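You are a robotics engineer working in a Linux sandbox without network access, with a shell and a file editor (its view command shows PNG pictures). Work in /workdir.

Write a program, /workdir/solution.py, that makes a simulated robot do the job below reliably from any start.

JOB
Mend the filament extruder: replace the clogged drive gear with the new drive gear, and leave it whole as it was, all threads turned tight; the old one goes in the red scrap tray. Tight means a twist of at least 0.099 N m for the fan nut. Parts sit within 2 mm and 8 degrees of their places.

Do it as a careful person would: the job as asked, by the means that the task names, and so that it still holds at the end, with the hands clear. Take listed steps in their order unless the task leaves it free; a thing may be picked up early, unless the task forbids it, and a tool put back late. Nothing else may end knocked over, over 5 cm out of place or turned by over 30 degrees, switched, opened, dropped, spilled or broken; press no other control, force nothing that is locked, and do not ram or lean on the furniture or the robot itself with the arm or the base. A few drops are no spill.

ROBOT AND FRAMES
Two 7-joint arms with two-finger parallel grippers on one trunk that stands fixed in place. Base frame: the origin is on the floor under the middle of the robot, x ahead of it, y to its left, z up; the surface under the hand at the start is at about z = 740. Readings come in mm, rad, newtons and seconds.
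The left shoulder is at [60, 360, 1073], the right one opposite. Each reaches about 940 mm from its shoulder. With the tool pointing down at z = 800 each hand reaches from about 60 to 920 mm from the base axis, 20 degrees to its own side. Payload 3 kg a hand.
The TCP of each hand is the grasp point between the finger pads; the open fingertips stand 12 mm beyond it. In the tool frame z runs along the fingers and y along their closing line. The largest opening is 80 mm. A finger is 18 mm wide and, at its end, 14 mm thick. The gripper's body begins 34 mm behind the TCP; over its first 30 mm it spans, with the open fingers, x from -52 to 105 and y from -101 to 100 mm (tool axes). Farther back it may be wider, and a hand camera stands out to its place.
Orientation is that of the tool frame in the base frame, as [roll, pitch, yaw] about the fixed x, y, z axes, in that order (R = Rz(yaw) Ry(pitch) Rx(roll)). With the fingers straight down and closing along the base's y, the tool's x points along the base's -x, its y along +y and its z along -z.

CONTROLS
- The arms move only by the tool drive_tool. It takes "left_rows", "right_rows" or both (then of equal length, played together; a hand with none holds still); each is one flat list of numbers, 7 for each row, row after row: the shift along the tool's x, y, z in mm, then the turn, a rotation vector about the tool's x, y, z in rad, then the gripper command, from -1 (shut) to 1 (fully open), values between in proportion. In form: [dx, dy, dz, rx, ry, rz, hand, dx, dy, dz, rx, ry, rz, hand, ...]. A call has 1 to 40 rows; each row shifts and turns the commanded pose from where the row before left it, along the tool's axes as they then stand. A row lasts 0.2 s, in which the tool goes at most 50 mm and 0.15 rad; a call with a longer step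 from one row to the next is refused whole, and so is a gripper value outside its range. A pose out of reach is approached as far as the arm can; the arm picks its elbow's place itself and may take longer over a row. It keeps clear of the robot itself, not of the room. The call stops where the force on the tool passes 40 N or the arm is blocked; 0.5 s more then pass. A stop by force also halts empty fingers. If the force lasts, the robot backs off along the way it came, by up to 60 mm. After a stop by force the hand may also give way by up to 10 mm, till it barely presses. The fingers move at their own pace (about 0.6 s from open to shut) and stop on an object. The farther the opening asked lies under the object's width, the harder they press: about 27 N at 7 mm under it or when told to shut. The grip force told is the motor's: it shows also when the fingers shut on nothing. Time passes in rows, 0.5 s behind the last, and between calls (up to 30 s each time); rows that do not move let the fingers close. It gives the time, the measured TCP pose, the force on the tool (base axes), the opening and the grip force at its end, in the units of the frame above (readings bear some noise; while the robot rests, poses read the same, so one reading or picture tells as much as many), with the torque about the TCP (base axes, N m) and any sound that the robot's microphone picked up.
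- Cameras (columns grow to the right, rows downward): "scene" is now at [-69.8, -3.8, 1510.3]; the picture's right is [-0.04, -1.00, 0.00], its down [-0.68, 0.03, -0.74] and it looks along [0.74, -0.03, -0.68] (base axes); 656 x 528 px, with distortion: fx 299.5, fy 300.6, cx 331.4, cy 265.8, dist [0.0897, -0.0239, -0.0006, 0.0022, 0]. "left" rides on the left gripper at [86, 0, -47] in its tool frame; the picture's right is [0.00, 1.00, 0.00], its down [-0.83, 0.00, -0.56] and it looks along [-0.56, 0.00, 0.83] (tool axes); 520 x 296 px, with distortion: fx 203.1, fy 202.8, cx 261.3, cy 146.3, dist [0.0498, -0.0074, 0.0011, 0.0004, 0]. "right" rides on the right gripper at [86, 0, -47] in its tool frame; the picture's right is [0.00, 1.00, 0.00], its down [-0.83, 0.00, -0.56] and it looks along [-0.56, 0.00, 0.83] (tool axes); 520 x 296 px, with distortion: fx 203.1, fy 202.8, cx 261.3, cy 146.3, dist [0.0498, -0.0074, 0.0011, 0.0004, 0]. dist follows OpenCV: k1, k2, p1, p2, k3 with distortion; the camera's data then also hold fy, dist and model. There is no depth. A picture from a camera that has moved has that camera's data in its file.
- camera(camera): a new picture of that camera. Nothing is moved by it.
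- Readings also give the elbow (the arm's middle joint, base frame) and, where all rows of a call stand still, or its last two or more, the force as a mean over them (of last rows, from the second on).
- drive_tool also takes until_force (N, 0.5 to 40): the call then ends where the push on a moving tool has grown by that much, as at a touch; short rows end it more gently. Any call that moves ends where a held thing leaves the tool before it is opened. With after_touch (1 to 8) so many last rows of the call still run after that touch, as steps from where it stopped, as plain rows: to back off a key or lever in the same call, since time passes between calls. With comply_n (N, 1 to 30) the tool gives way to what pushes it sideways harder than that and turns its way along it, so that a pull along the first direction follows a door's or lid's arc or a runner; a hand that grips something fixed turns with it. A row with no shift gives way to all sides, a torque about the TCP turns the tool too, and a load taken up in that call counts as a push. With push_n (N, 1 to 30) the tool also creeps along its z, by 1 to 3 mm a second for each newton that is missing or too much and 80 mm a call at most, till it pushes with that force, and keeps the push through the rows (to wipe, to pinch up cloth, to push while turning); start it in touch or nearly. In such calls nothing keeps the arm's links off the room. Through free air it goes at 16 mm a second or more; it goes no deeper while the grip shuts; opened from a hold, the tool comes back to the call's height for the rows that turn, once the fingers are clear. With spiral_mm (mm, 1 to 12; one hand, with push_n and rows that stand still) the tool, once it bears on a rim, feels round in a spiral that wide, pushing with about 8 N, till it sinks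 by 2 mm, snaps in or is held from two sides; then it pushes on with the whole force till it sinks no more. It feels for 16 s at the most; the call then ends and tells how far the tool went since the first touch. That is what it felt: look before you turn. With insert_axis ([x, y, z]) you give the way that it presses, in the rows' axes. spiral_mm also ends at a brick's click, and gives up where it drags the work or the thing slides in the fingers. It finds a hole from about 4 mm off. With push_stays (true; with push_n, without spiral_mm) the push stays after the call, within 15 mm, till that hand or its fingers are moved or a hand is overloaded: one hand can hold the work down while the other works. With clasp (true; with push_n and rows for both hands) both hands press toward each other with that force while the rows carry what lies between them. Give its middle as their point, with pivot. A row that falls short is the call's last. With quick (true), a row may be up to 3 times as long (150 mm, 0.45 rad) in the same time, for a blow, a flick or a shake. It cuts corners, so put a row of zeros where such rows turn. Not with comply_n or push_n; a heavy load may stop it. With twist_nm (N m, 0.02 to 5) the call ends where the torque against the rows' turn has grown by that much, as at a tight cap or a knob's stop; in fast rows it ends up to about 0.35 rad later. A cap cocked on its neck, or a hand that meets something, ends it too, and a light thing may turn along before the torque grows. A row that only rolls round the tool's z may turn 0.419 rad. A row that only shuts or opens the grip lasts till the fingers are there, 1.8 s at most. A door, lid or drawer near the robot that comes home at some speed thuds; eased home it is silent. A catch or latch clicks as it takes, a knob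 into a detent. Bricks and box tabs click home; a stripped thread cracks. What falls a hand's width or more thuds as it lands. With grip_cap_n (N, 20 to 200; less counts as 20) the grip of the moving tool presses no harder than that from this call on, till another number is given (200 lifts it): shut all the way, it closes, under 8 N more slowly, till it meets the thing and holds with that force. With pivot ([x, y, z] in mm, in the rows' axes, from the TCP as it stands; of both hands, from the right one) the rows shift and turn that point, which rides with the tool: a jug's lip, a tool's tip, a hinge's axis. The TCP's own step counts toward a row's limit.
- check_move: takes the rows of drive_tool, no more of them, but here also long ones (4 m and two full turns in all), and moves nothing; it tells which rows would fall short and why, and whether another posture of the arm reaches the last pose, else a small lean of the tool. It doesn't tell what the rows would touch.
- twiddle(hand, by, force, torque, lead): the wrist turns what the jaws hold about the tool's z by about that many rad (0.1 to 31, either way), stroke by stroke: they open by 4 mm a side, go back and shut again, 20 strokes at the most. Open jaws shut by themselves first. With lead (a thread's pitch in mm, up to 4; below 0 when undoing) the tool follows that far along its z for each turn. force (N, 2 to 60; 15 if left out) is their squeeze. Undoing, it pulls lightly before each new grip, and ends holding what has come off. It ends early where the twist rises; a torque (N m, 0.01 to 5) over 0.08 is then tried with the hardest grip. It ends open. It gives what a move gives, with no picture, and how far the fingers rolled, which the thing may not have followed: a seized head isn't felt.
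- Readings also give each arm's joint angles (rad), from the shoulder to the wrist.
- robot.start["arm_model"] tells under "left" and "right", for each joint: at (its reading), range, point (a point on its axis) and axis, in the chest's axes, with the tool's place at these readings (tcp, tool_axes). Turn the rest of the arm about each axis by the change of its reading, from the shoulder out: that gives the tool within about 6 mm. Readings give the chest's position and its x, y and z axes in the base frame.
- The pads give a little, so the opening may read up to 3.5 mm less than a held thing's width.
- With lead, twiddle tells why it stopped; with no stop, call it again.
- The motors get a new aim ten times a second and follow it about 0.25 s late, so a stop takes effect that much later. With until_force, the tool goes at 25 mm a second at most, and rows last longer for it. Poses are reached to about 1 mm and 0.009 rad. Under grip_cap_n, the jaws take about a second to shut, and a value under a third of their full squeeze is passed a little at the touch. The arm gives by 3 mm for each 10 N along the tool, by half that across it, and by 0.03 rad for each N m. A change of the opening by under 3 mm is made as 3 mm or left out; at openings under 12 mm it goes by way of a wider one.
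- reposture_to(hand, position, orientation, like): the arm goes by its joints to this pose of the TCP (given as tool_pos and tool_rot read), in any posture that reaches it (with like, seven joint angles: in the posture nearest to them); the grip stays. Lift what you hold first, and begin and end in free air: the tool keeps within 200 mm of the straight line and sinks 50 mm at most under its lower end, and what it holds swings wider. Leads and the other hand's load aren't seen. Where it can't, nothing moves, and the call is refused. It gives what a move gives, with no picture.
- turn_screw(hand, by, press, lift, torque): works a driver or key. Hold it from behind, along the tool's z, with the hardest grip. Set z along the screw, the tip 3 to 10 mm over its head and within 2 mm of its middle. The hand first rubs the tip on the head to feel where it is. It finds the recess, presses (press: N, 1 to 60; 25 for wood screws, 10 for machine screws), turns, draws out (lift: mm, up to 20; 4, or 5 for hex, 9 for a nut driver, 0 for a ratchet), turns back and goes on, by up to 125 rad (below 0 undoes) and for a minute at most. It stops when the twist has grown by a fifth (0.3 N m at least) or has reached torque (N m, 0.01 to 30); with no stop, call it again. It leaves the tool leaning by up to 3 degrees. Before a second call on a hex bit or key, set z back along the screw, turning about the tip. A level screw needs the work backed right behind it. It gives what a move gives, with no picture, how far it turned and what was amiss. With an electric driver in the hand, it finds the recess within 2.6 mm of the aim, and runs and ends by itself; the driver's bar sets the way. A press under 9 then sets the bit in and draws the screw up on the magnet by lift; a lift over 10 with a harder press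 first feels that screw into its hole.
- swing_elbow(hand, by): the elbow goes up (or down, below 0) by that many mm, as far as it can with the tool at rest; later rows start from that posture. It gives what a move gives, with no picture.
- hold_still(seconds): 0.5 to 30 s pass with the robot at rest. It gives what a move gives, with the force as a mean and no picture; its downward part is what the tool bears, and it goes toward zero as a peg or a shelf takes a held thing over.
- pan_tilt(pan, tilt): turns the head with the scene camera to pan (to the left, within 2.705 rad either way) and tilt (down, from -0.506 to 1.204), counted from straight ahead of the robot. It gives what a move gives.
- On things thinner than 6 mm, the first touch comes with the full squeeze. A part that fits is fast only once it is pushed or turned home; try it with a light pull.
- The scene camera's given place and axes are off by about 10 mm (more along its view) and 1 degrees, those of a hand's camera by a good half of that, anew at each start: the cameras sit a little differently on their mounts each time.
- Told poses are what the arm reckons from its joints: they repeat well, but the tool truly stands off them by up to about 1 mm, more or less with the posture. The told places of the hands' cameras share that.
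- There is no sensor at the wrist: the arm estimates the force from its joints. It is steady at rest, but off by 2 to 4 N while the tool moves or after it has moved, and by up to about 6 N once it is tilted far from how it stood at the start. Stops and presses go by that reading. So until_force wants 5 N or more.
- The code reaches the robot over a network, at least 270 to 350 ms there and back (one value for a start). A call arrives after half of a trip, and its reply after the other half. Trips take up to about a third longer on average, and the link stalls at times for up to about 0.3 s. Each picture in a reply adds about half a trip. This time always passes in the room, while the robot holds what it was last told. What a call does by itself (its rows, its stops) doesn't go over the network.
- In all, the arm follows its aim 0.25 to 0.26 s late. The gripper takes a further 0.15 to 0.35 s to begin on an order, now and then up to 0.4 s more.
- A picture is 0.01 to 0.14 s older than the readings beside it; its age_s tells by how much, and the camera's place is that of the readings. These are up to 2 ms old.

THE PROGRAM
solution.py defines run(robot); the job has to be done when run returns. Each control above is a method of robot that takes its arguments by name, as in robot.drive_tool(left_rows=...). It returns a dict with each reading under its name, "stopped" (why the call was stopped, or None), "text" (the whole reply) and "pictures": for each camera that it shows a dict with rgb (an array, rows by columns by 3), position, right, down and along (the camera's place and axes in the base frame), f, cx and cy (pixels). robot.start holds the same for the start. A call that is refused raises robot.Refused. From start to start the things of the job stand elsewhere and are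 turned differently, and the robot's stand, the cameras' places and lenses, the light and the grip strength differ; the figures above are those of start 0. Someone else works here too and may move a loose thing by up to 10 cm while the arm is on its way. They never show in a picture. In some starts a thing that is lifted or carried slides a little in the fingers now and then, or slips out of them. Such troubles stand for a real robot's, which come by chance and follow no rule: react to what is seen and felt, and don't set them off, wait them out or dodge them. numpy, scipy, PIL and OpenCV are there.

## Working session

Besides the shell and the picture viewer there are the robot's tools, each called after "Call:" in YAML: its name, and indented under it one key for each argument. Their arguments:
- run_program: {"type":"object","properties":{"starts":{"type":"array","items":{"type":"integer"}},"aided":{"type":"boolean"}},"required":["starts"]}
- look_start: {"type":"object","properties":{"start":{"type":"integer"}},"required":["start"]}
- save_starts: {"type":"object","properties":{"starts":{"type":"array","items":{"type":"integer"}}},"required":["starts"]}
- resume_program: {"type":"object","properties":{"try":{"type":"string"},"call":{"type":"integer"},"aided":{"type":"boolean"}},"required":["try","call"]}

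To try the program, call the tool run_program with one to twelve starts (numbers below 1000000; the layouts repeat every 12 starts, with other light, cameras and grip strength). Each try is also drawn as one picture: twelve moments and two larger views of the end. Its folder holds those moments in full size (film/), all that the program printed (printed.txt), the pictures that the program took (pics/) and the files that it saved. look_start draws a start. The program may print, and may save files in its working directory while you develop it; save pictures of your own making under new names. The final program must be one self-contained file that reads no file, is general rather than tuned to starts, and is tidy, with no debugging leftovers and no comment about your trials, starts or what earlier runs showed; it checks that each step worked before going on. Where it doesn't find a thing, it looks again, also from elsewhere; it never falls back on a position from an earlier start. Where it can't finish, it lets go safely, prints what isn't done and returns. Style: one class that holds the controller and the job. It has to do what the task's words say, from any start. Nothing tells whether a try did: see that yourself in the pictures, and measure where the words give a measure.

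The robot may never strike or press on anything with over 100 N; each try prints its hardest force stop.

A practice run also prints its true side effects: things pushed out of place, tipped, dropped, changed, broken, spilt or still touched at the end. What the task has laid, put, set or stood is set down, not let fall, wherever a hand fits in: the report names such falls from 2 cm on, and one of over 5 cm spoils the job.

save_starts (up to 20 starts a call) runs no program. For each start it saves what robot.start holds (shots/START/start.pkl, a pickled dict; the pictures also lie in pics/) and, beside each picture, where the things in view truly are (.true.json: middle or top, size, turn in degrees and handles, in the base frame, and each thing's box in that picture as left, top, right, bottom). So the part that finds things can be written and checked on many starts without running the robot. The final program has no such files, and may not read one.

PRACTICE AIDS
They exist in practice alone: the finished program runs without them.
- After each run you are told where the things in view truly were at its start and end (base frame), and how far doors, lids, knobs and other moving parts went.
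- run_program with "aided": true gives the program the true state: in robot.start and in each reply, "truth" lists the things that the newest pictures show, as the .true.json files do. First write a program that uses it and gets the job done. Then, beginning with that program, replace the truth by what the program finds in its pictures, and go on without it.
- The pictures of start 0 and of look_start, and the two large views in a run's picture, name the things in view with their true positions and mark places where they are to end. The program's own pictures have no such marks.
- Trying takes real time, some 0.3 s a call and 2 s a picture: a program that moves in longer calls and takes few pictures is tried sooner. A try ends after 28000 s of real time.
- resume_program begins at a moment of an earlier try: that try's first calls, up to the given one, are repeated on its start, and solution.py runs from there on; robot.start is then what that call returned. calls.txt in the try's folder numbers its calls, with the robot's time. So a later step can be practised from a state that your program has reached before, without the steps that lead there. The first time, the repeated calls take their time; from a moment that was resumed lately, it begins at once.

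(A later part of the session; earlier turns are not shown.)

```bash
cd /workdir/dev; ls; wc -l p1.py p2.py probe* inj.py; cat mk.sh; cat p2.py
```

```text
base.py
cal.pkl
crop.py
dv.py
ed.py
inj.py
ld.py
mk.sh
mock.py
model.pkl
mont.py
old
p1.py
p2.py
plan.py
plan2.py
probe.py
rec.py
st.py
t1.py
t2.py
vis.py
x1.py
  477 p1.py
  767 p2.py
  109 probe.py
   24 inj.py
 1377 total
#!/bin/bash
cd /workdir/dev; if [ "$1" = final ]; then cat p1.py p2.py > ../solution.py; else cat p1.py p2.py probe.py $1 > ../solution.py; fi; python -m py_compile ../solution.py && wc -l ../solution.py


# ---------------------------------------------------------------- the robot and the job

HAND = [(-23, 23, -102, 102, -66, -34), (-32, 32, -102, 102, -105, -60), (-53, -25, -18, 18, -82, -43),
        (72, 106, -14, 14, -70, -33), (30, 80, -8, 8, -100, -50), (-50, 50, -92, 92, -160, -105),
        (-75, 75, -75, 75, -260, -160)]
HAND_CORNERS = np.vstack([corners_of(box) for box in HAND + finger_boxes(0, 0)])
CAMERA, SIGHT_LINE = np.array([86.0, 0.0, -47.0]), np.array([-0.56, 0.0, 0.83])
REACH = 702.0
WRIST_MIDDLE, WRIST_PLAY = -0.785, 2.6
GRIP_CAP = 32
TIGHT, PITCH = 0.11, 0.7
GOOD_FIT, SEATED = 0.3, 1.4
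FLAT_SLACK, FREE_SLACK = (2, 2, 0.1, 0.001, 0.001, 0.1), (3, 3, 2, 0.15, 0.15, 0.15)
CARRY, SHAFT_GRIP = 25, 69.4
TRIES = 8
PICK_LEANS, DROP_LEANS = (0, -0.2, 0.2, -0.42, 0.45, 0.65, 0.85), np.linspace(-0.63, 0.91, 23)
BITES = [(x, 0, z) for x in (0, -4, 4, -7, 7) for z in (6, 9, 11)]
NUDGES = [(0, 0), (0.9, 0), (-0.9, 0), (0, 0.9), (0, -0.9), (1.8, 0), (-1.8, 0)]


def told_tool(readings, arm):
    return placed(readings[f"{arm.name}_tool_pos"], Rotation.from_euler("xyz", readings[f"{arm.name}_tool_rot"]).as_matrix())


def make_grip(pose, width, opening):
    """The tool's pose in a part's frame, with the part's width there and the opening that goes round it."""
    return Record(pos=pose.pos, rot=pose.rot, width=width, opening=opening)


def make_part(name, solid, tint, seat=None, symmetry=16, opening=24, rise=13.6, yaw=0.0, tip=STUD_TOP):
    """A loose thing; at is its pose, in the tool's frame while it is held, and None while it is lost."""
    low, high = solid.cloud.min(0), solid.cloud.max(0)
    seat, width = seat and placed(seat, yawed(yaw), solid), high[0] - low[0]
    return Record(name=name, solid=solid, tint=tint, width=width, height=high[2], box=np.ravel([low, high], "F"),
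                  turns=np.arange(symmetry) * 2 * np.pi / symmetry, round=symmetry > 4, reversible=solid is SPACER or solid is GUARD,
                  grip=make_grip(posed((0, 0, rise, -np.pi / 2, 0, 0)), width, opening), seat=seat, tip=tip,
                  at=seat, seated=bool(seat), tight=False, last=np.array([0.0, -60.0, 0.0]))


def alike(part, pose):
    """The poses in which the part is as good as in the given one, the least turned first."""
    poses = [moved(pose, pose.pos, pose.rot @ yawed(turn)) for turn in part.turns]
    return sorted(poses, key=lambda each: round(norm(turn_of(each.rot)), 3))


def upright(pose):
    return pose.rot[2, 2] > 0.998


def threaded(part):
    """Whether the part is on its studs or its shaft, right down or not."""
    return bool(part.seat) and np.array_equal(part.at.pos[:2], part.seat.pos[:2])


def credible(part, fit, least_tint=0.15):
    return fit if fit.score > GOOD_FIT and tint_of(fit, part.tint) > least_tint else None


def resting(part, spot, rot):
    """The part turned so, with its middle over the spot and its lowest point at the spot's height."""
    middle = rot[:, 2] * part.height / 2
    return placed(spot - (*middle[:2], (part.solid.cloud @ rot[2]).min()), rot, part.solid)


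def ends_mistaken(fit):
    """Tells the ends of parts whose outline does not: the gear has its teeth below, the fan a light hub on top."""
    if fit.solid is GEAR:
        return roughness(fit, 12, 19) > (1 + 0.8 * abs(fit.rot[2, 2])) * roughness(fit, 2, 9)
    return fit.solid is FAN and hub_contrast(fit) < 0


def recognise(part, views, others, spot, span):
    """How the part stands, lies or leans near the spot, or None if the views do not show it there."""
    tips = [0.0] if part.solid is TRAY else [0.0, 0.3, 0.6, 0.94, 1.25, np.pi / 2]
    tips += [] if part.solid is TRAY or part.solid is GEAR or part.reversible else [np.pi - tip for tip in tips[:-1]]
    fits = []
    for tip in tips:
        flat = np.sin(tip) < 0.01
        turns = (0,) if flat and part.round else np.arange(0, part.turns[1] if flat else 2 * np.pi, 0.25 if part.round else 0.1)
        rots = [yawed(turn) @ turned((tip, 0, 0)) @ yawed(spin) for turn in turns
                for spin in ((0, np.pi / 2) if part.solid is SINK and not flat else (0,))]
        found = [search(views, resting(part, spot, rot), others, span, 0.9 + part.width / 60) for rot in rots]
        steady = flat or tip == np.pi / 2
        for guess in sorted(found, key=lambda fit: -fit.score)[:5]:
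            fit = refine(views, guess, others, FLAT_SLACK if steady else FREE_SLACK, reaches=(4, 3, 2, 1.5, 1.2))
            fit.worth = (fit.score * (1 + sum(seen.shown for seen in fit.sights) / len(views)) / 2
                         + 0.7 * overlap(fit, part.tint, others) + 0.04 * steady + 0.015 * (tip == 0))
            if credible(part, fit, 0.5):
                fits.append(fit)
    best = max(fits, key=lambda fit: fit.worth, default=None)
    return moved(best, spread(best, UP * part.height), best.rot @ DOWN) if best and ends_mistaken(best) else best


def release_from(part, grip):
    """The best way to set the part down from this grip: upright if a lean of the tool allows, else on its side.

    Gives what that costs, the part's turn in the fingers (rot) and once it has settled (rest), and how far it drops.
    """
    ups = np.c_[np.sin(DROP_LEANS), 0 * DROP_LEANS, -np.cos(DROP_LEANS)]
    drops = np.maximum(0, (spread(inverse(grip), part.solid.cloud) @ ups.T).min(0) - (HAND_CORNERS @ ups.T).min(0) + 1.1)
    own = ups @ grip.rot.T
    sides = own * (1, 1, 0) * (part.round | (abs(own) == abs(own[:, :2]).max(1)[:, None])) + (1e-9, 0, 0)
    feet = np.array([0 * own + UP, sides / norm(sides, axis=1)[:, None], 0 * own - UP])
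    slants, tipping = np.arccos((feet * own).sum(2).clip(-1, 1)), np.arctan2(part.width, part.height)
    topples = slants > np.array([[tipping], [np.pi / 2 - tipping], [tipping]]) / 2
    costs = np.array([[0], [2], [0 if part.reversible else 4]]) + 8 * topples + slants + 0.04 * drops + 0.1 * abs(DROP_LEANS)
    foot, lean = np.unravel_index(costs.argmin(), costs.shape)
    rot = DOWN @ turned((0, DROP_LEANS[lean], 0)) @ grip.rot.T
    settling = np.cross(rot @ feet[foot, lean], UP) / np.sinc(slants[foot, lean] / np.pi)
    return Record(cost=costs.min(), rot=rot, rest=turned(settling) @ rot, drop=drops[lean])


def odd_grips(part, rot):
    """Grips for the part turned so, other than the plain one; those that best help to stand it up come first."""
    own_up, grips = rot[2], []
    square = [LEVEL[0], LEVEL[1], -LEVEL[0], -LEVEL[1]]
    if part.round and abs(own_up[2]) < 0.998:
        square = [side * np.cross(own_up, UP) / norm(own_up[:2]) for side in (1, -1)]
    # Fingers that shut askew on a thing turn it, so those grips are a last resort.
    lines = [(across, 0) for across in (*square, UP, -UP)]
    lines += [(yawed(turn)[0] @ rot, 0 if part.round and abs(own_up[2]) > 0.998 else 4) for turn in np.arange(16) * np.pi / 8]
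    for across, skew in lines:
        if abs(across @ own_up) < 0.45:
            ahead = np.cross(own_up, across) / norm(np.cross(own_up, across))
            width = np.ptp(part.solid.cloud @ across)
            for lean, bite, slide in product(PICK_LEANS, BITES, (0,) if part.round or skew else (0, -11, 11)):
                axes = np.c_[ahead, across, np.cross(ahead, across)] @ turned((0, lean, 0))
                middle = UP * part.height / 2 + slide * ahead * (1, 1, 0)
                grip = make_grip(placed(middle - axes @ bite, axes), width, width + 8)
                risk = 0.1 * abs(lean) + 0.004 * abs(slide) + 0.003 * (bite[0] ** 2 + (bite[2] - 6) ** 2) + abs(across @ own_up)
                if (spread(grip, HAND_CORNERS) @ own_up).min() > (part.solid.cloud @ own_up).min() + 0.5:
                    grip.cost = release_from(part, grip).cost + risk + skew * (1 + width / part.width / 4)
                    grips.append(grip)
    return sorted(grips, key=lambda grip: grip.cost)


class Mender:
    def __init__(self, robot):
        self.robot, self.readings, self.troubles = robot, robot.start, (RuntimeError, robot.Refused)
        self.arms = [Record(name=name, side=side, shoulder=placed((60, 360 * side, 1073)), opening=80.0,
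                            error=np.zeros(6), calibrated=False) for name, side in (("left", 1), ("right", -1))]
        self.arm = self.worker = self.arms[0]
        self.frame = self.station = placed((700, 0, BOARD_HEIGHT))
        self.held = self.grip = self.gap = self.aim = None
        self.balked = []
        self.stack = [
            *(make_part("fan nut", NUT, "brass", (x, y, 99), opening=25, rise=14.3) for x, y in STUDS),
            make_part("fan guard", GUARD, "orange", (0, 0, 94), 4, 52, 13.4),
            make_part("fan", FAN, "grey", (0, 0, 84), 4, 52),
            *(make_part("spacer", SPACER, "grey", (x, y, 74)) for x, y in STUDS),
            make_part("heat sink", SINK, "grey", (0, 0, 63), 2, 52)]
        self.old_gear, self.new_gear = (make_part(f"{age} gear", GEAR, tint, (0, 0, 40), 16, 20, rise, np.pi / 4, SHAFT_TOP)
                                        for age, tint, rise in (("clogged", "brown", 29.4), ("new", "brass", 24.4)))
        self.new_gear.at, self.new_gear.seated = None, False
        self.tray = make_part("scrap tray", TRAY, "red", symmetry=2)
        self.parts = [*self.stack, self.old_gear, self.new_gear, self.tray]
        self.rebuild = [self.new_gear, *self.stack[::-1]]

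    # ------------------------------------------------------------ readings and geometry

    def reading(self, name):
        return np.array(self.readings[f"{self.arm.name}_{name}"], float)

    def tool(self):
        return within(self.frame, told_tool(self.readings, self.arm))

    def easy_yaw(self, arm, pos, wrist=WRIST_MIDDLE):
        """The tool's yaw at that place with the wrist at that angle."""
        away = pos - within(self.frame, arm.shoulder).pos
        return np.arctan2(away[1], away[0]) + arm.side * wrist

    def stance(self, arm, pose, wrist=WRIST_MIDDLE):
        axis = np.cross(pose.rot[:, 2], UP)
        tilt = axis * np.arctan2(norm(axis), -pose.rot[2, 2]) / max(norm(axis), 1e-9)
        near = self.easy_yaw(arm, pose.pos, wrist)
        return np.r_[pose.pos, near + wrapped(turn_of(turned(-tilt) @ pose.rot @ DOWN)[2] - near), tilt[:2]]

    def present_stance(self):
        return self.stance(self.arm, self.tool(), self.reading("joint angles")[6])

    def overreach(self, arm, pose):
        wrist = within(pose, within(self.frame, arm.shoulder)).pos + UP * 207
        return np.hypot(norm(wrist[:2]) - 88, wrist[2]) - REACH

    def wrist_allows(self, arm, pose):
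        return abs(self.stance(arm, pose)[3] - self.easy_yaw(arm, pose.pos)) < WRIST_PLAY - 0.15

    def scenery(self, but=None):
        """The station and the things that stand at known places."""
        return [placed(solid=STATION), *(part.at for part in self.parts if part.at and part is not but and part is not self.held)]

    def cloud(self, but=None):
        return np.vstack([BACKDROP, *(spread(thing, thing.solid.cloud) for thing in self.scenery(but))])

    def lift_to_clear(self, pose, cloud, opening):
        """How far the pose is too low for the hand and its load to pass over things."""
        lift = lift_needed(HAND + finger_boxes(0, max(opening, self.arm.opening)), pose, cloud, 8)
        return max(0, lift, lift_needed([self.held.box], carried(pose, self.held.at), cloud, 8) if self.held else 0)

    def above(self, pose, height=0):
        pose = raised(pose, height)
        return raised(pose, self.lift_to_clear(pose, self.cloud(), 0))

    def can_work(self, arm, pose, part, cloud, margin=3):
        """Whether the arm can have its hand in that grip, shut on the part or open round it."""
        return (self.overreach(arm, pose) < 0 and self.wrist_allows(arm, pose)
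                and not any(norm((pose.pos - bad.pos)[:2]) < 9 and norm(turn_of(pose.rot.T @ bad.rot)) < 0.3 for bad in self.balked)
                and lift_needed(HAND + finger_boxes(pose.width, pose.opening), pose, cloud, margin) <= 0
                and not covered(self.scenery(part), pose.pos[None] - UP * 8, spread(raised(pose, 15), CAMERA), 3)[0])

    def holding(self, goal):
        """The tool's pose that puts the held part there."""
        return carried(goal, inverse(self.held.at))

    # ------------------------------------------------------------ motion

    def play(self, steps, **options):
        """Drives the steps; tells whether they ran through without a touch."""
        rows = [[*map(float, step), self.arm.opening / 40 - 1] for step in steps]
        for first in range(0, len(rows), 40):
            flat = [value for row in rows[first:first + 40] for value in row]
            self.readings = self.robot.drive_tool(**{f"{self.arm.name}_rows": flat}, grip_cap_n=GRIP_CAP, **options)
            if self.held and (self.reading("finger_gap") < self.gap - 3.5 or "left the tool" in str(self.readings["stopped"])):
                part, self.held = self.held, None
                self.forget(part, self.tool().pos)
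                raise RuntimeError("it slipped out of the fingers")
            if self.readings["stopped"] and "until_force" not in options:
                raise RuntimeError(self.readings["stopped"])
            if self.readings["stopped"]:
                return False
        return True

    def follow(self, stances, speed, **options):
        here, steps = self.present_stance(), []
        for there in stances:
            count = int(np.ceil(max(norm((there - here)[:3]) / (0.2 * speed), norm((there - here)[3:]) / 0.14)))
            poses = [posed(stance) for stance in np.linspace(here, there, count + 1)]
            steps += [(*step.pos, *turn_of(step.rot)) for step in map(within, poses, poses[1:])]
            here = there
        return self.play([*steps, np.zeros(6)], **options)

    def go(self, pose, speed=60, **options):
        return self.follow([self.stance(self.arm, pose, self.reading("joint angles")[6])], speed, **options)

    def travel(self, goal, opening=None):
        """Goes to the goal, over whatever is in the way and no higher than that needs."""
        opening = self.arm.opening if opening is None else opening
        start, end, cloud = self.present_stance(), self.stance(self.arm, goal), self.cloud()
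        path = np.linspace(start, end, 2 + int(max(norm((end - start)[:2]) / 20, norm((end - start)[3:]) / 0.135)))
        if self.held:
            path[1:-1, 2] = min(start[2], end[2])
        need = maximum_filter1d([stance[2] + self.lift_to_clear(posed(stance), cloud, opening) for stance in path], 3)
< truncated lines 286-483 >
...untimeError(f"the {part.name} is nowhere to be seen")

    def check_hold(self):
        """Fits the held part in a new view; tells whether it still sits as it was taken."""
        view, tool = self.look(), self.tool()
        fit = refine([view], view.blinds.pop(), self.scenery(), (1.0, 0.1, 0.2, 0.001, 0.001, 0.001), tool.rot[:, [2, 0, 1]])
        if fit.score > 0.25:
            self.held.at = within(tool, fit)
        return fit.score > 0.25

    # ------------------------------------------------------------ handling

    def require_order(self):
        for part in self.parts:
            if not part.at:
                raise RuntimeError(f"the {part.name} was moved and may be in the way")

    def approach(self, part, pose, grip):
        """Brings the open fingers round the part, taking it to stand in that pose."""
        part.at, self.grip = pose, grip
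        self.travel(self.above(carried(pose, grip), 30), grip.opening)
        self.confirm(part, 6)
        self.require_order()
        goal = carried(part.at, grip)
        goal = raised(goal, max(0, SHAFT_GRIP - part.seat.pos[2] - grip.pos[2]) if threaded(part) else 0)
        self.go(raised(goal, 14))
        if not self.go(goal, 25, until_force=10) or self.tool().pos[2] > goal.pos[2] + 2.2:
            raise RuntimeError("the fingers met something on their way down")

    def grasp(self, part):
        self.set_fingers(0)
        self.gap = self.reading("finger_gap")
        least = part.width if self.grip is part.grip else min(part.width, part.height)
        if not least - 4 < self.gap < self.grip.width + 2:
            self.forget(part, part.at.pos)
            raise RuntimeError("the fingers did not shut on it")

    def take_hold(self, part):
        meant, (x, _, z) = inverse(self.grip), within(self.tool(), part.at).pos
        self.held, part.at, part.seated, part.tight = part, placed((x, meant.pos[1], z), meant.rot, part.solid), False, False

    def let_go(self):
        part, self.held = self.held, None
        part.at = carried(self.tool(), part.at)
        self.set_fingers(self.grip.opening)

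    def pick(self, part, pose, grip):
        self.approach(part, pose, grip)
        if grip is part.grip:
            self.confirm(part, 1)
        self.grasp(part)
        height = 12 if threaded(part) else CARRY
        self.take_hold(part)
        self.go(self.above(self.tool(), height), 40)

    def seat_for(self, part, winding):
        """The part's seat, turned to suit the wrist; for a nut, so that a whole stroke of that sign lies ahead."""
        if part.solid is NUT:
            yaw = self.easy_yaw(self.arm, part.seat.pos) - winding * (WRIST_PLAY - 0.15)
            return moved(part.seat, part.seat.pos, yawed(yaw) @ DOWN @ part.grip.rot.T)
        # At the gear, the hand fits between the studs in two ways only.
        halves = [moved(part.seat, part.seat.pos, part.seat.rot @ yawed(turn)) for turn in (0, np.pi)]
        poses = halves if part.solid is GEAR else alike(part, part.seat)
        return next(pose for pose in poses if self.wrist_allows(self.arm, carried(pose, part.grip)))

    def stroke(self, part, angle, press=0.0):
        """Takes the nut anew, with the wrist wound back, and turns it."""
        self.set_fingers(part.grip.opening)
        self.roll(-angle)
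        self.go(posed((*(part.at.pos + part.grip.pos), self.present_stance()[3], 0, 0)), 20)
        self.grasp(part)
        if press:
            self.go(raised(self.tool(), -press))
        height = part.at.pos[2] + self.roll(angle) * PITCH / (2 * np.pi)
        part.at = moved(part.at, (*part.at.pos[:2], np.clip(height, part.seat.pos[2], NUT_PERCH)))

    def unscrew(self, part):
        self.approach(part, moved(part.at, part.at.pos, self.seat_for(part, 1).rot), part.grip)
        for count in range(14):
            self.stroke(part, 6)
            before = self.tool()
            if count >= 5:
                self.go(raised(before, 3))
                if self.tool().pos[2] - before.pos[2] > 2.2:
                    if self.go(raised(before, 9), 8, until_force=7):
                        part.at = moved(part.at, self.tool().pos + UP * (NUT_PERCH - before.pos[2]))
                        self.take_hold(part)
                        return self.go(self.above(self.tool()), 40)
                self.go(before)
        raise RuntimeError("it does not come off its stud")

    def screw_down(self, part):
        """Runs the nut down with the open fingers round it, and turns it tight."""
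        for count in range(7):
            self.stroke(part, -6, press=1.0 if count < 2 else 0.0)
        for _ in range(3):
            self.set_fingers(part.grip.opening)
            self.roll(6)
            self.readings = self.robot.twiddle(hand=self.arm.name, by=4.0, force=30, torque=TIGHT, lead=PITCH)
            if "twist" in str(self.readings["stopped"]):
                self.stroke(part, -1.5)
                part.tight = True
                return self.set_fingers(part.grip.opening)
        raise RuntimeError("it does not get tight")

    def free_spot(self, taker):
        """A pose on the mat, with room round it, in which to let the held part go so that the taker can go on with it.

        The far end of the mat is filled first, so that nothing is carried over what lies there.
        """
        part, grip, cloud = self.held, self.grip, self.cloud()
        release = Record(rot=LEVEL, rest=LEVEL, drop=0) if grip is part.grip else release_from(part, grip)
        if abs(release.rest[2, 2]) > 0.998 and (part.reversible or release.rest[2, 2] > 0):
            rest, grips = LEVEL if part.round else release.rest, [carried(placed(rot=yawed(turn)), part.grip) for turn in part.turns]
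        else:
            rest, grips = release.rest, odd_grips(part, release.rest)
            grips = [each for each in grips if each.cost < grips[0].cost + 0.5][:12]
        turns = sorted(np.arange(-8, 8) * np.pi / 8, key=lambda turn: abs(turn - (0 if grip is part.grip else 1.1 * self.arm.side)))
        spots = [np.array((x, y * taker.side, 0.0)) for y in range(220, -221, -10) for x in range(-80, 121, 10) if abs(y) > 80]
        for room, spot in product((28, 20, 12), spots):
            for turn in turns if norm(cloud[:, :2] - spot[:2], axis=1).min() > room + part.width / 2 else ():
                pose = resting(part, spot + UP * release.drop, yawed(turn) @ release.rot)
                if self.can_work(self.arm, carried(pose, grip), part, cloud) and any(
                        self.can_work(taker, carried(resting(part, spot, yawed(turn) @ rest), each), part, cloud, 1.5) for each in grips):
                    return pose
        raise RuntimeError("there is no free place on the mat")

    def set_down(self, goal):
        part, grip = self.held, self.grip
        self.travel(self.holding(raised(goal, CARRY)))
        self.check_hold()
        self.require_order()
        pose = self.holding(raised(goal, 0.2))
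        spare = -lift_needed(HAND + finger_boxes(grip.width, grip.opening), pose, self.cloud(), 0)
        self.go(raised(pose, 8))
        self.go(raised(pose, max(0, 0.3 - spare)), 15, until_force=8)
        self.let_go()
        self.go(self.above(self.tool(), 30))
        if grip is part.grip:
            part.at = resting(part, goal.pos, yawed(turn_of(goal.rot)[2]))
            self.confirm(part, 4)
        else:
            self.forget(part, goal.pos)
            self.find(part)

    def way_to_take(self, part, arm):
        """An arm, the part's pose and a grip by which that arm can take it, or None."""
        cloud, arms = self.cloud(part), (arm, self.other(arm))
        for taker, pose in product(arms, alike(part, part.at) if upright(part.at) else ()):
            if self.can_work(taker, carried(pose, part.grip), part, cloud):
                return taker, pose, part.grip
        for grip, taker in product(odd_grips(part, part.at.rot), arms):
            if self.can_work(taker, carried(part.at, grip), part, cloud, 1.5):
                return taker, part.at, grip
        return None

    def take_loose(self, part, arm):
        """Takes the part or, if it is hemmed in, the nearest thing that can be got out of the way."""
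        loose = [each for each in self.parts[:-1] if each.at and not threaded(each) and norm(each.at.pos - part.at.pos) < 70]
        for each in sorted(loose, key=lambda each: norm(each.at.pos - part.at.pos)):
            way = self.way_to_take(each, arm)
            if way:
                self.use(way[0])
                return self.pick(each, *way[1:])
        raise RuntimeError("no hand can take it as it lies")

    def fetch(self, part, arm):
        """Ends with the part upright in that arm's hand, wherever and however it lay."""
        for _ in range(14):
            plain = self.held is part and self.grip is part.grip
            if plain and self.arm is arm:
                return
            self.require_order()
            if self.held:
                self.set_down(self.free_spot(arm if plain else self.arm))
            elif part.seated and part.solid is NUT:
                self.use(self.worker)
                self.unscrew(part)
            elif threaded(part):
                self.use(self.worker)
                self.pick(part, moved(self.seat_for(part, 0), part.at.pos), part.grip)
            else:
                self.take_loose(part, arm)
        raise RuntimeError("it does not come to hand")

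    def slide_on(self, seat):
        """Lowers the held part over its studs or its shaft, with small nudges if it meets their tips."""
        part = self.held
        tip, end = part.tip, NUT_PERCH - 1 if part.solid is NUT else max(seat.pos[2] + 0.2, SHAFT_GRIP - part.at.pos[2])

        def at(height, nudge=(0, 0)):
            pose = self.holding(moved(seat, (*seat.pos[:2], height)))
            return moved(pose, pose.pos + pose.rot[:, :2] @ nudge)

        self.travel(self.above(at(tip + 6)))
        for nudge in NUDGES:
            self.go(at(tip + 5))
            if not self.check_hold():
                return False
            self.go(at(tip + 1.5, nudge), 20)
            for height, speed in ((max(tip - 6, end), 7), (end + 3, 20), (end, 8)):
                if height < self.tool().pos[2] - part.at.pos[2] and not self.go(at(height, nudge), speed, until_force=7):
                    break
            if carried(self.tool(), part.at).pos[2] < end + 2:
                return True
        self.go(at(tip + 5))
        return False

    # ------------------------------------------------------------ the steps of the job

    def take_off(self, part):
        self.fetch(part, self.worker)
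        self.set_down(self.free_spot(self.worker))

    def way_into_tray(self, part):
        """An arm, and a pose in the tray in which it can let the part go."""
        cloud = self.cloud(part)
        spots = [spread(self.tray.at, np.array((x, y, 4.0))) for x in (0, -20, 20) for y in (0, -10, 10)]
        for arm, lean in [(arm, lean) for leans in ((0, 0.1, 0.2), (0.3, 0.4)) for arm in (self.arm, self.other(self.arm)) for lean in leans]:
            for spot in spots:
                tilt = turned(yawed(self.easy_yaw(arm, spot, 0)) @ (0, -lean, 0))
                for pose in alike(part, resting(part, spot, tilt)):
                    if self.can_work(arm, carried(pose, part.grip), part, cloud):
                        return arm, pose
        raise RuntimeError("no hand reaches the scrap tray")

    def scrap(self, part):
        arm, goal = self.way_into_tray(part)
        self.fetch(part, arm)
        self.travel(self.above(self.holding(goal), 50))
        self.confirm(self.tray, 6)
        arm, goal = self.way_into_tray(part)
        if arm is self.arm:
            self.set_down(goal)

    def put_on(self, part):
        self.fetch(part, self.worker)
        if not self.slide_on(self.seat_for(part, -1)):
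            self.set_down(self.free_spot(self.worker))
            raise RuntimeError("it did not go on as it was held")
        if part.solid is NUT:
            self.roll(-6)
        self.let_go()
        part.at, part.seated = part.seat, True
        if part.solid is NUT:
            part.at = raised(part.seat, NUT_PERCH - part.seat.pos[2])
            self.screw_down(part)
        self.inspect(part)

    def tighten(self, part):
        self.use(self.worker)
        self.approach(part, moved(part.at, part.at.pos, self.seat_for(part, -1).rot), part.grip)
        self.screw_down(part)
        self.inspect(part)

    def inspect(self, part):
        self.go(self.above(self.tool(), 30))
        if not self.check_seat(part):
            raise RuntimeError("it is not seen to sit right down in its place")

    def steps_left(self):
        """The steps that the job still needs as things stand, in their order."""
        steps = [(self.find, part) for part in self.parts[::-1] if not part.at]
        old = self.old_gear
        if old.seated:
            steps += [(self.take_off, part) for part in self.stack if part is self.held or (part.at and part.at.pos[2] > 35)]
        if not old.at or old is self.held or not self.in_tray(old.at.pos):
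            steps.append((self.scrap, old))
        for part in self.rebuild:
            if old.seated or not part.seated:
                steps.append((self.put_on, part))
            elif part.solid is NUT and not part.tight:
                steps.append((self.tighten, part))
        return steps

    def take_stock(self):
        """Backs off and looks over the whole mat."""
        if not self.held and self.grip and self.arm.opening < self.grip.opening:
            self.set_fingers(self.grip.opening)
        self.go(self.above(self.tool(), 10), 40)
        for y in (140, -120):
            if all(part.at for part in self.parts):
                self.face(np.array([0.0, y, 0.0]), 300, 0)
                self.look()

    def attempt(self, step, part):
        try:
            step(part)
        except self.troubles as trouble:
            print(f"{part.name}: {trouble}")
            if all(each.at for each in self.parts):
                self.balked.append(self.aim)
            with suppress(*self.troubles):
                self.take_stock()

    def run(self):
        tried = []
        try:
            self.find_station()
            while self.steps_left():
                step, part = self.steps_left()[0]
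                tried.append((step, id(part)))
                if tried.count(tried[-1]) > TRIES:
                    raise RuntimeError(f"the {part.name} keeps failing")
                self.attempt(step, part)
            print("The extruder is mended.")
        except self.troubles as trouble:
            left = ", ".join(f"{step.__name__.replace('_', ' ')} {part.name}" for step, part in self.steps_left())
            print(f"Giving up: {trouble}. Not done: {left}.")
            if self.held:
                self.set_down(self.free_spot(self.arm))
        self.go_home()


def run(robot):
    Mender(robot).run()
```

```bash
cd /workdir/dev; sed -n 282,486p p2.py
```

```text
            if not arm.calibrated:
                self.calibrate()

    # ------------------------------------------------------------ seeing

    def snap(self):
        """A new view, posed from the tool's reading so that the camera and the fingers share one error."""
        arm, start = self.arm, self.robot.start
        pose = carried(told_tool(self.readings, arm), within(told_tool(start, arm), make_view(start["pictures"][arm.name])))
        return moved(make_view(self.robot.camera(camera=arm.name)["pictures"][arm.name]), pose.pos, pose.rot)

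    def blinds(self):
        """The fingers, and what they hold."""
        tool, gap = self.tool(), float(self.reading("finger_gap"))
        fingers = placed(tool.pos, tool.rot, shape(dull_boxes=finger_boxes(gap, gap)))
        return [fingers, carried(tool, self.held.at)] if self.held else [fingers]

    def look(self):
        """A new view, in the station's frame as that view has it. Loose things that it shows to be gone are forgotten."""
        view, self.frame = corrected(self.snap(), self.arm.error), self.station
        station, *others = self.scenery()
        view.blinds = self.blinds()
        fit = refine([within(self.frame, view)], station, others, (1.5, 1.5, 0.6, 0.003, 0.003, 0.006), reaches=(3, 2, 1.5, 1.2))
        self.frame = carried(self.frame, fit)
        if fit.score > 0.45 and fit.count > 500:
            self.station = carried(self.station, placed(fit.pos * (0.5, 0.5, 0), yawed(turn_of(fit.rot)[2] / 2)))
        view = within(self.frame, view)
        view.blinds = self.blinds()
        for part in self.parts:
            if part.at and not part.seated and part is not self.held and self.is_gone(part, view):
                self.forget(part, part.at.pos)
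        return view

    def is_gone(self, part, view):
        others, points = self.scenery(part), spread(part.at, part.solid.cloud)
        if not in_picture(view, project(view, points)).all() or covered(others + view.blinds, points, view.pos, 0.5).mean() > 0.3:
            return False
        fit = refine([view], part.at, others, (1.5, 1.5, 0.1, 0.001, 0.001, 0.02))
        return fit.count > 0 and fit.score < 0.15 and tint_of(fit, part.tint) < 0.3

    def face(self, target, distance, yaw):
        """Points the camera at the target, from as near to that yaw as gives a free sight."""
        options, cloud = [], self.cloud()
        for turn in np.arange(-6, 6) * np.pi / 6:
            pose = posed((*target, yaw + turn, 0, 0))
            pose = moved(pose, target - pose.rot @ (CAMERA + distance * SIGHT_LINE))
            short = max(0, self.overreach(self.arm, pose) + 5)
            inward = (within(self.frame, self.arm.shoulder).pos - pose.pos) * (1, 1, 0)
            pose = moved(pose, pose.pos + inward * 1.1 * short / norm(inward))
            lift = self.lift_to_clear(pose, cloud, 80)
            pose = raised(pose, lift)
            hidden = covered(self.scenery(), np.array([target]), spread(pose, CAMERA), 5)[0]
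            if self.wrist_allows(self.arm, pose):
                options.append((abs(turn) + (short + lift) / 40 + 5 * hidden, turn, pose))
        self.travel(min(options)[2], 0 if self.held else 80)

    def find_station(self):
        views = [make_view(self.robot.start["pictures"][arm.name]) for arm in self.arms]
        guess = next(filter(None, map(spot_station, views)), None)
        for arm in self.arms:
            for x, y in ((560, 60), (480, 260), (700, 150)):
                if not guess:
                    self.arm = arm
                    self.travel(within(self.frame, posed((x, y * arm.side, 1060, 0, 0, 0))))
                    guess = spot_station(self.snap())
                    self.go_home()
        if not guess:
            raise RuntimeError("the extruder is nowhere to be seen")
        self.frame = guess
        # The free half of the mat is on the left, so the left hand is the better worker.
        self.worker = min(self.arms, key=lambda arm: self.overreach(arm, posed((0, 0, 110, 0, 0, 0))) - 25 * arm.side)
        self.arm = self.other(self.worker)
        self.use(self.worker)

    def other(self, arm):
        return self.arms[arm is self.arms[0]]

    def calibrate(self):
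        """Finds how the camera sits on the hand, and for the worker also where the station is."""
        arm, shots, first = self.arm, [], self.arm is self.worker
        known = self.frame
        slack = (30, 30, 0.2, 0.001, 0.001, 0.2) if first else (1, 1, 0.2, 0.001, 0.001, 0.002)
        for wrist in (None, 1.3, 0.0, -1.4, -2.8) if first else (None, None):
            if wrist is None or not shots:
                self.face(UP * 120, 170, 0.6 * arm.side * len(shots))
            else:
                inward = within(self.frame, arm.shoulder).pos * (0.03, 0.03, 0)
                self.travel(posed((*(inward + UP * 150), self.easy_yaw(arm, inward, wrist), 0, 0)))
            told = self.snap()
            view = corrected(told, arm.error)
            guess = (first and not shots and spot_station(view)) or self.frame
            others = [carried(self.frame, thing) for thing in self.blinds() + ([] if first else self.scenery()[1:])]
            fit = register(view, moved(placed(solid=WHOLE if first else STATION), guess.pos, guess.rot), others, 3 if shots else 9)
            if fit.score > GOOD_FIT + 0.05:
                shots.append((told, within(view, fit)))
                known = placed((*fit.pos[:2], BOARD_HEIGHT), yawed(turn_of(fit.rot)[2])) if first else known
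                arm.error, self.frame = solve_mount(shots, known, slack)
        if len(shots) < (3 if first else 1):
            raise RuntimeError(f"the {arm.name} camera does not recognise the extruder")
        arm.calibrated, self.station = True, self.frame

    def sight(self, part, guess, view, span):
        """The part's pose near the guess, or None if the view does not show it there."""
        others = self.scenery(part)
        turns = (0,) if part.round and upright(guess) else np.linspace(-0.03, 0.03, 5) * span
        return credible(part, refine([view], search([view], guess, others, span, turns=turns), others, FLAT_SLACK))

    def on_studs(self, part, view):
        """How far above its seat the part is on its studs or its shaft, or None if it is not on them."""
        others, heights = self.scenery(part), np.arange(0, part.tip - part.seat.pos[2] + 1, 2.0)
        fits = [refine([view], raised(part.seat, height), others, (0.3, 0.3, 2, 0.001, 0.001, 0.02)) for height in heights]
        # A spacer cannot hang on its stud, and the heat sink's fins can mimic one that does.
        fits = [fit for fit in fits if credible(part, fit) and (part.solid is not SPACER or fit.pos[2] < part.seat.pos[2] + SEATED)]
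        return max(fits, key=lambda fit: fit.score).pos[2] - part.seat.pos[2] if fits else None

    def check_seat(self, part):
        """Takes the part to be where a new view shows it on its studs; tells whether that is right down."""
        height = self.on_studs(part, self.look())
        if height is None:
            self.forget(part, part.seat.pos)
        elif height < SEATED:
            part.at, part.seated = part.seat, True
        else:
            part.at, part.seated, part.tight = raised(part.seat, height), part.solid is NUT, False
        return part.at is part.seat

    def confirm(self, part, span):
        """Looks at the part anew and keeps its pose."""
        guess, view = part.at, self.look()
        fit = guess if threaded(part) else self.sight(part, guess, view, span)
        if not fit:
            self.forget(part, guess.pos)
            raise RuntimeError(f"the {part.name} is not where it was")
        part.at = fit

    def forget(self, part, near):
        part.at, part.seated, part.last = None, False, near * (1, 1, 0)

    def in_tray(self, pos):
        return bool(self.tray.at) and (abs(within(self.tray.at, placed(pos)).pos[:2]) < (41, 31)).all()

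    def examine(self, part, spot, span):
        """Looks at the spot from two sides, and keeps the part's pose if it is there."""
        views = []
        for yaw in (-0.8, 0.8):
            self.face(spot, 115 + part.width / 2, self.easy_yaw(self.arm, spot, 0) + yaw)
            views.append(self.look())
        part.at = recognise(part, views, self.scenery(), spot, span)
        return part.at

    def sweep(self, part, target, distance, yaw):
        """Examines the likeliest of the unknown things round the target."""
        self.face(np.array(target, float), distance, yaw)
        view = self.look()
        odd = [(share(view, pixels, part.tint), on_level(view, pixels, part.height / 2).mean(0))
               for pixels in strays(view, self.scenery(), part.tint)]
        for likeness, spot in sorted(odd, key=lambda each: -each[0])[:3]:
            spot[2] = 4 if self.in_tray(spot) else floor_under(spot)
            if likeness > 0.1 and self.examine(part, spot, 8 + part.width / 4):
                return True
        return False

    def find(self, part):
        """Searches on the studs if it was lost there, near its last place, all over the mat, and on top of the extruder."""
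        if part.seat and norm(part.last) < 40:
            self.face(part.seat.pos + UP * part.height, 120, self.present_stance()[3])
            self.check_seat(part)
        sweeps = [(part.last, 220, 0), *(((0, y, 0), 300, yaw) for yaw in (0, -1.2, 1.2) for y in (130, -130))]
        top = max([40, *(each.seat.pos[2] + each.height for each in self.stack if each.seated and not each.round)])
        if not (part.at or any(self.sweep(part, *sweep) for sweep in sweeps) or self.examine(part, UP * top, 22)):
            raise RuntimeError(f"the {part.name} is nowhere to be seen")

    def check_hold(self):
        """Fits the held part in a new view; tells whether it still sits as it was taken."""
        view, tool = self.look(), self.tool()
        fit = refine([view], view.blinds.pop(), self.scenery(), (1.0, 0.1, 0.2, 0.001, 0.001, 0.001), tool.rot[:, [2, 0, 1]])
        if fit.score > 0.25:
            self.held.at = within(tool, fit)
        return fit.score > 0.25

    # ------------------------------------------------------------ handling

    def require_order(self):
        for part in self.parts:
            if not part.at:
                raise RuntimeError(f"the {part.name} was moved and may be in the way")

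    def approach(self, part, pose, grip):
        """Brings the open fingers round the part, taking it to stand in that pose."""
        part.at, self.grip = pose, grip
        self.travel(self.above(carried(pose, grip), 30), grip.opening)
        self.confirm(part, 6)
        self.require_order()
        goal = carried(part.at, grip)
        goal = raised(goal, max(0, SHAFT_GRIP - part.seat.pos[2] - grip.pos[2]) if threaded(part) else 0)
        self.go(raised(goal, 14))
        if not self.go(goal, 25, until_force=10) or self.tool().pos[2] > goal.pos[2] + 2.2:
            raise RuntimeError("the fingers met something on their way down")

    def grasp(self, part):
        self.set_fingers(0)
        self.gap = self.reading("finger_gap")
        least = part.width if self.grip is part.grip else min(part.width, part.height)
        if not least - 4 < self.gap < self.grip.width + 2:
            self.forget(part, part.at.pos)
```

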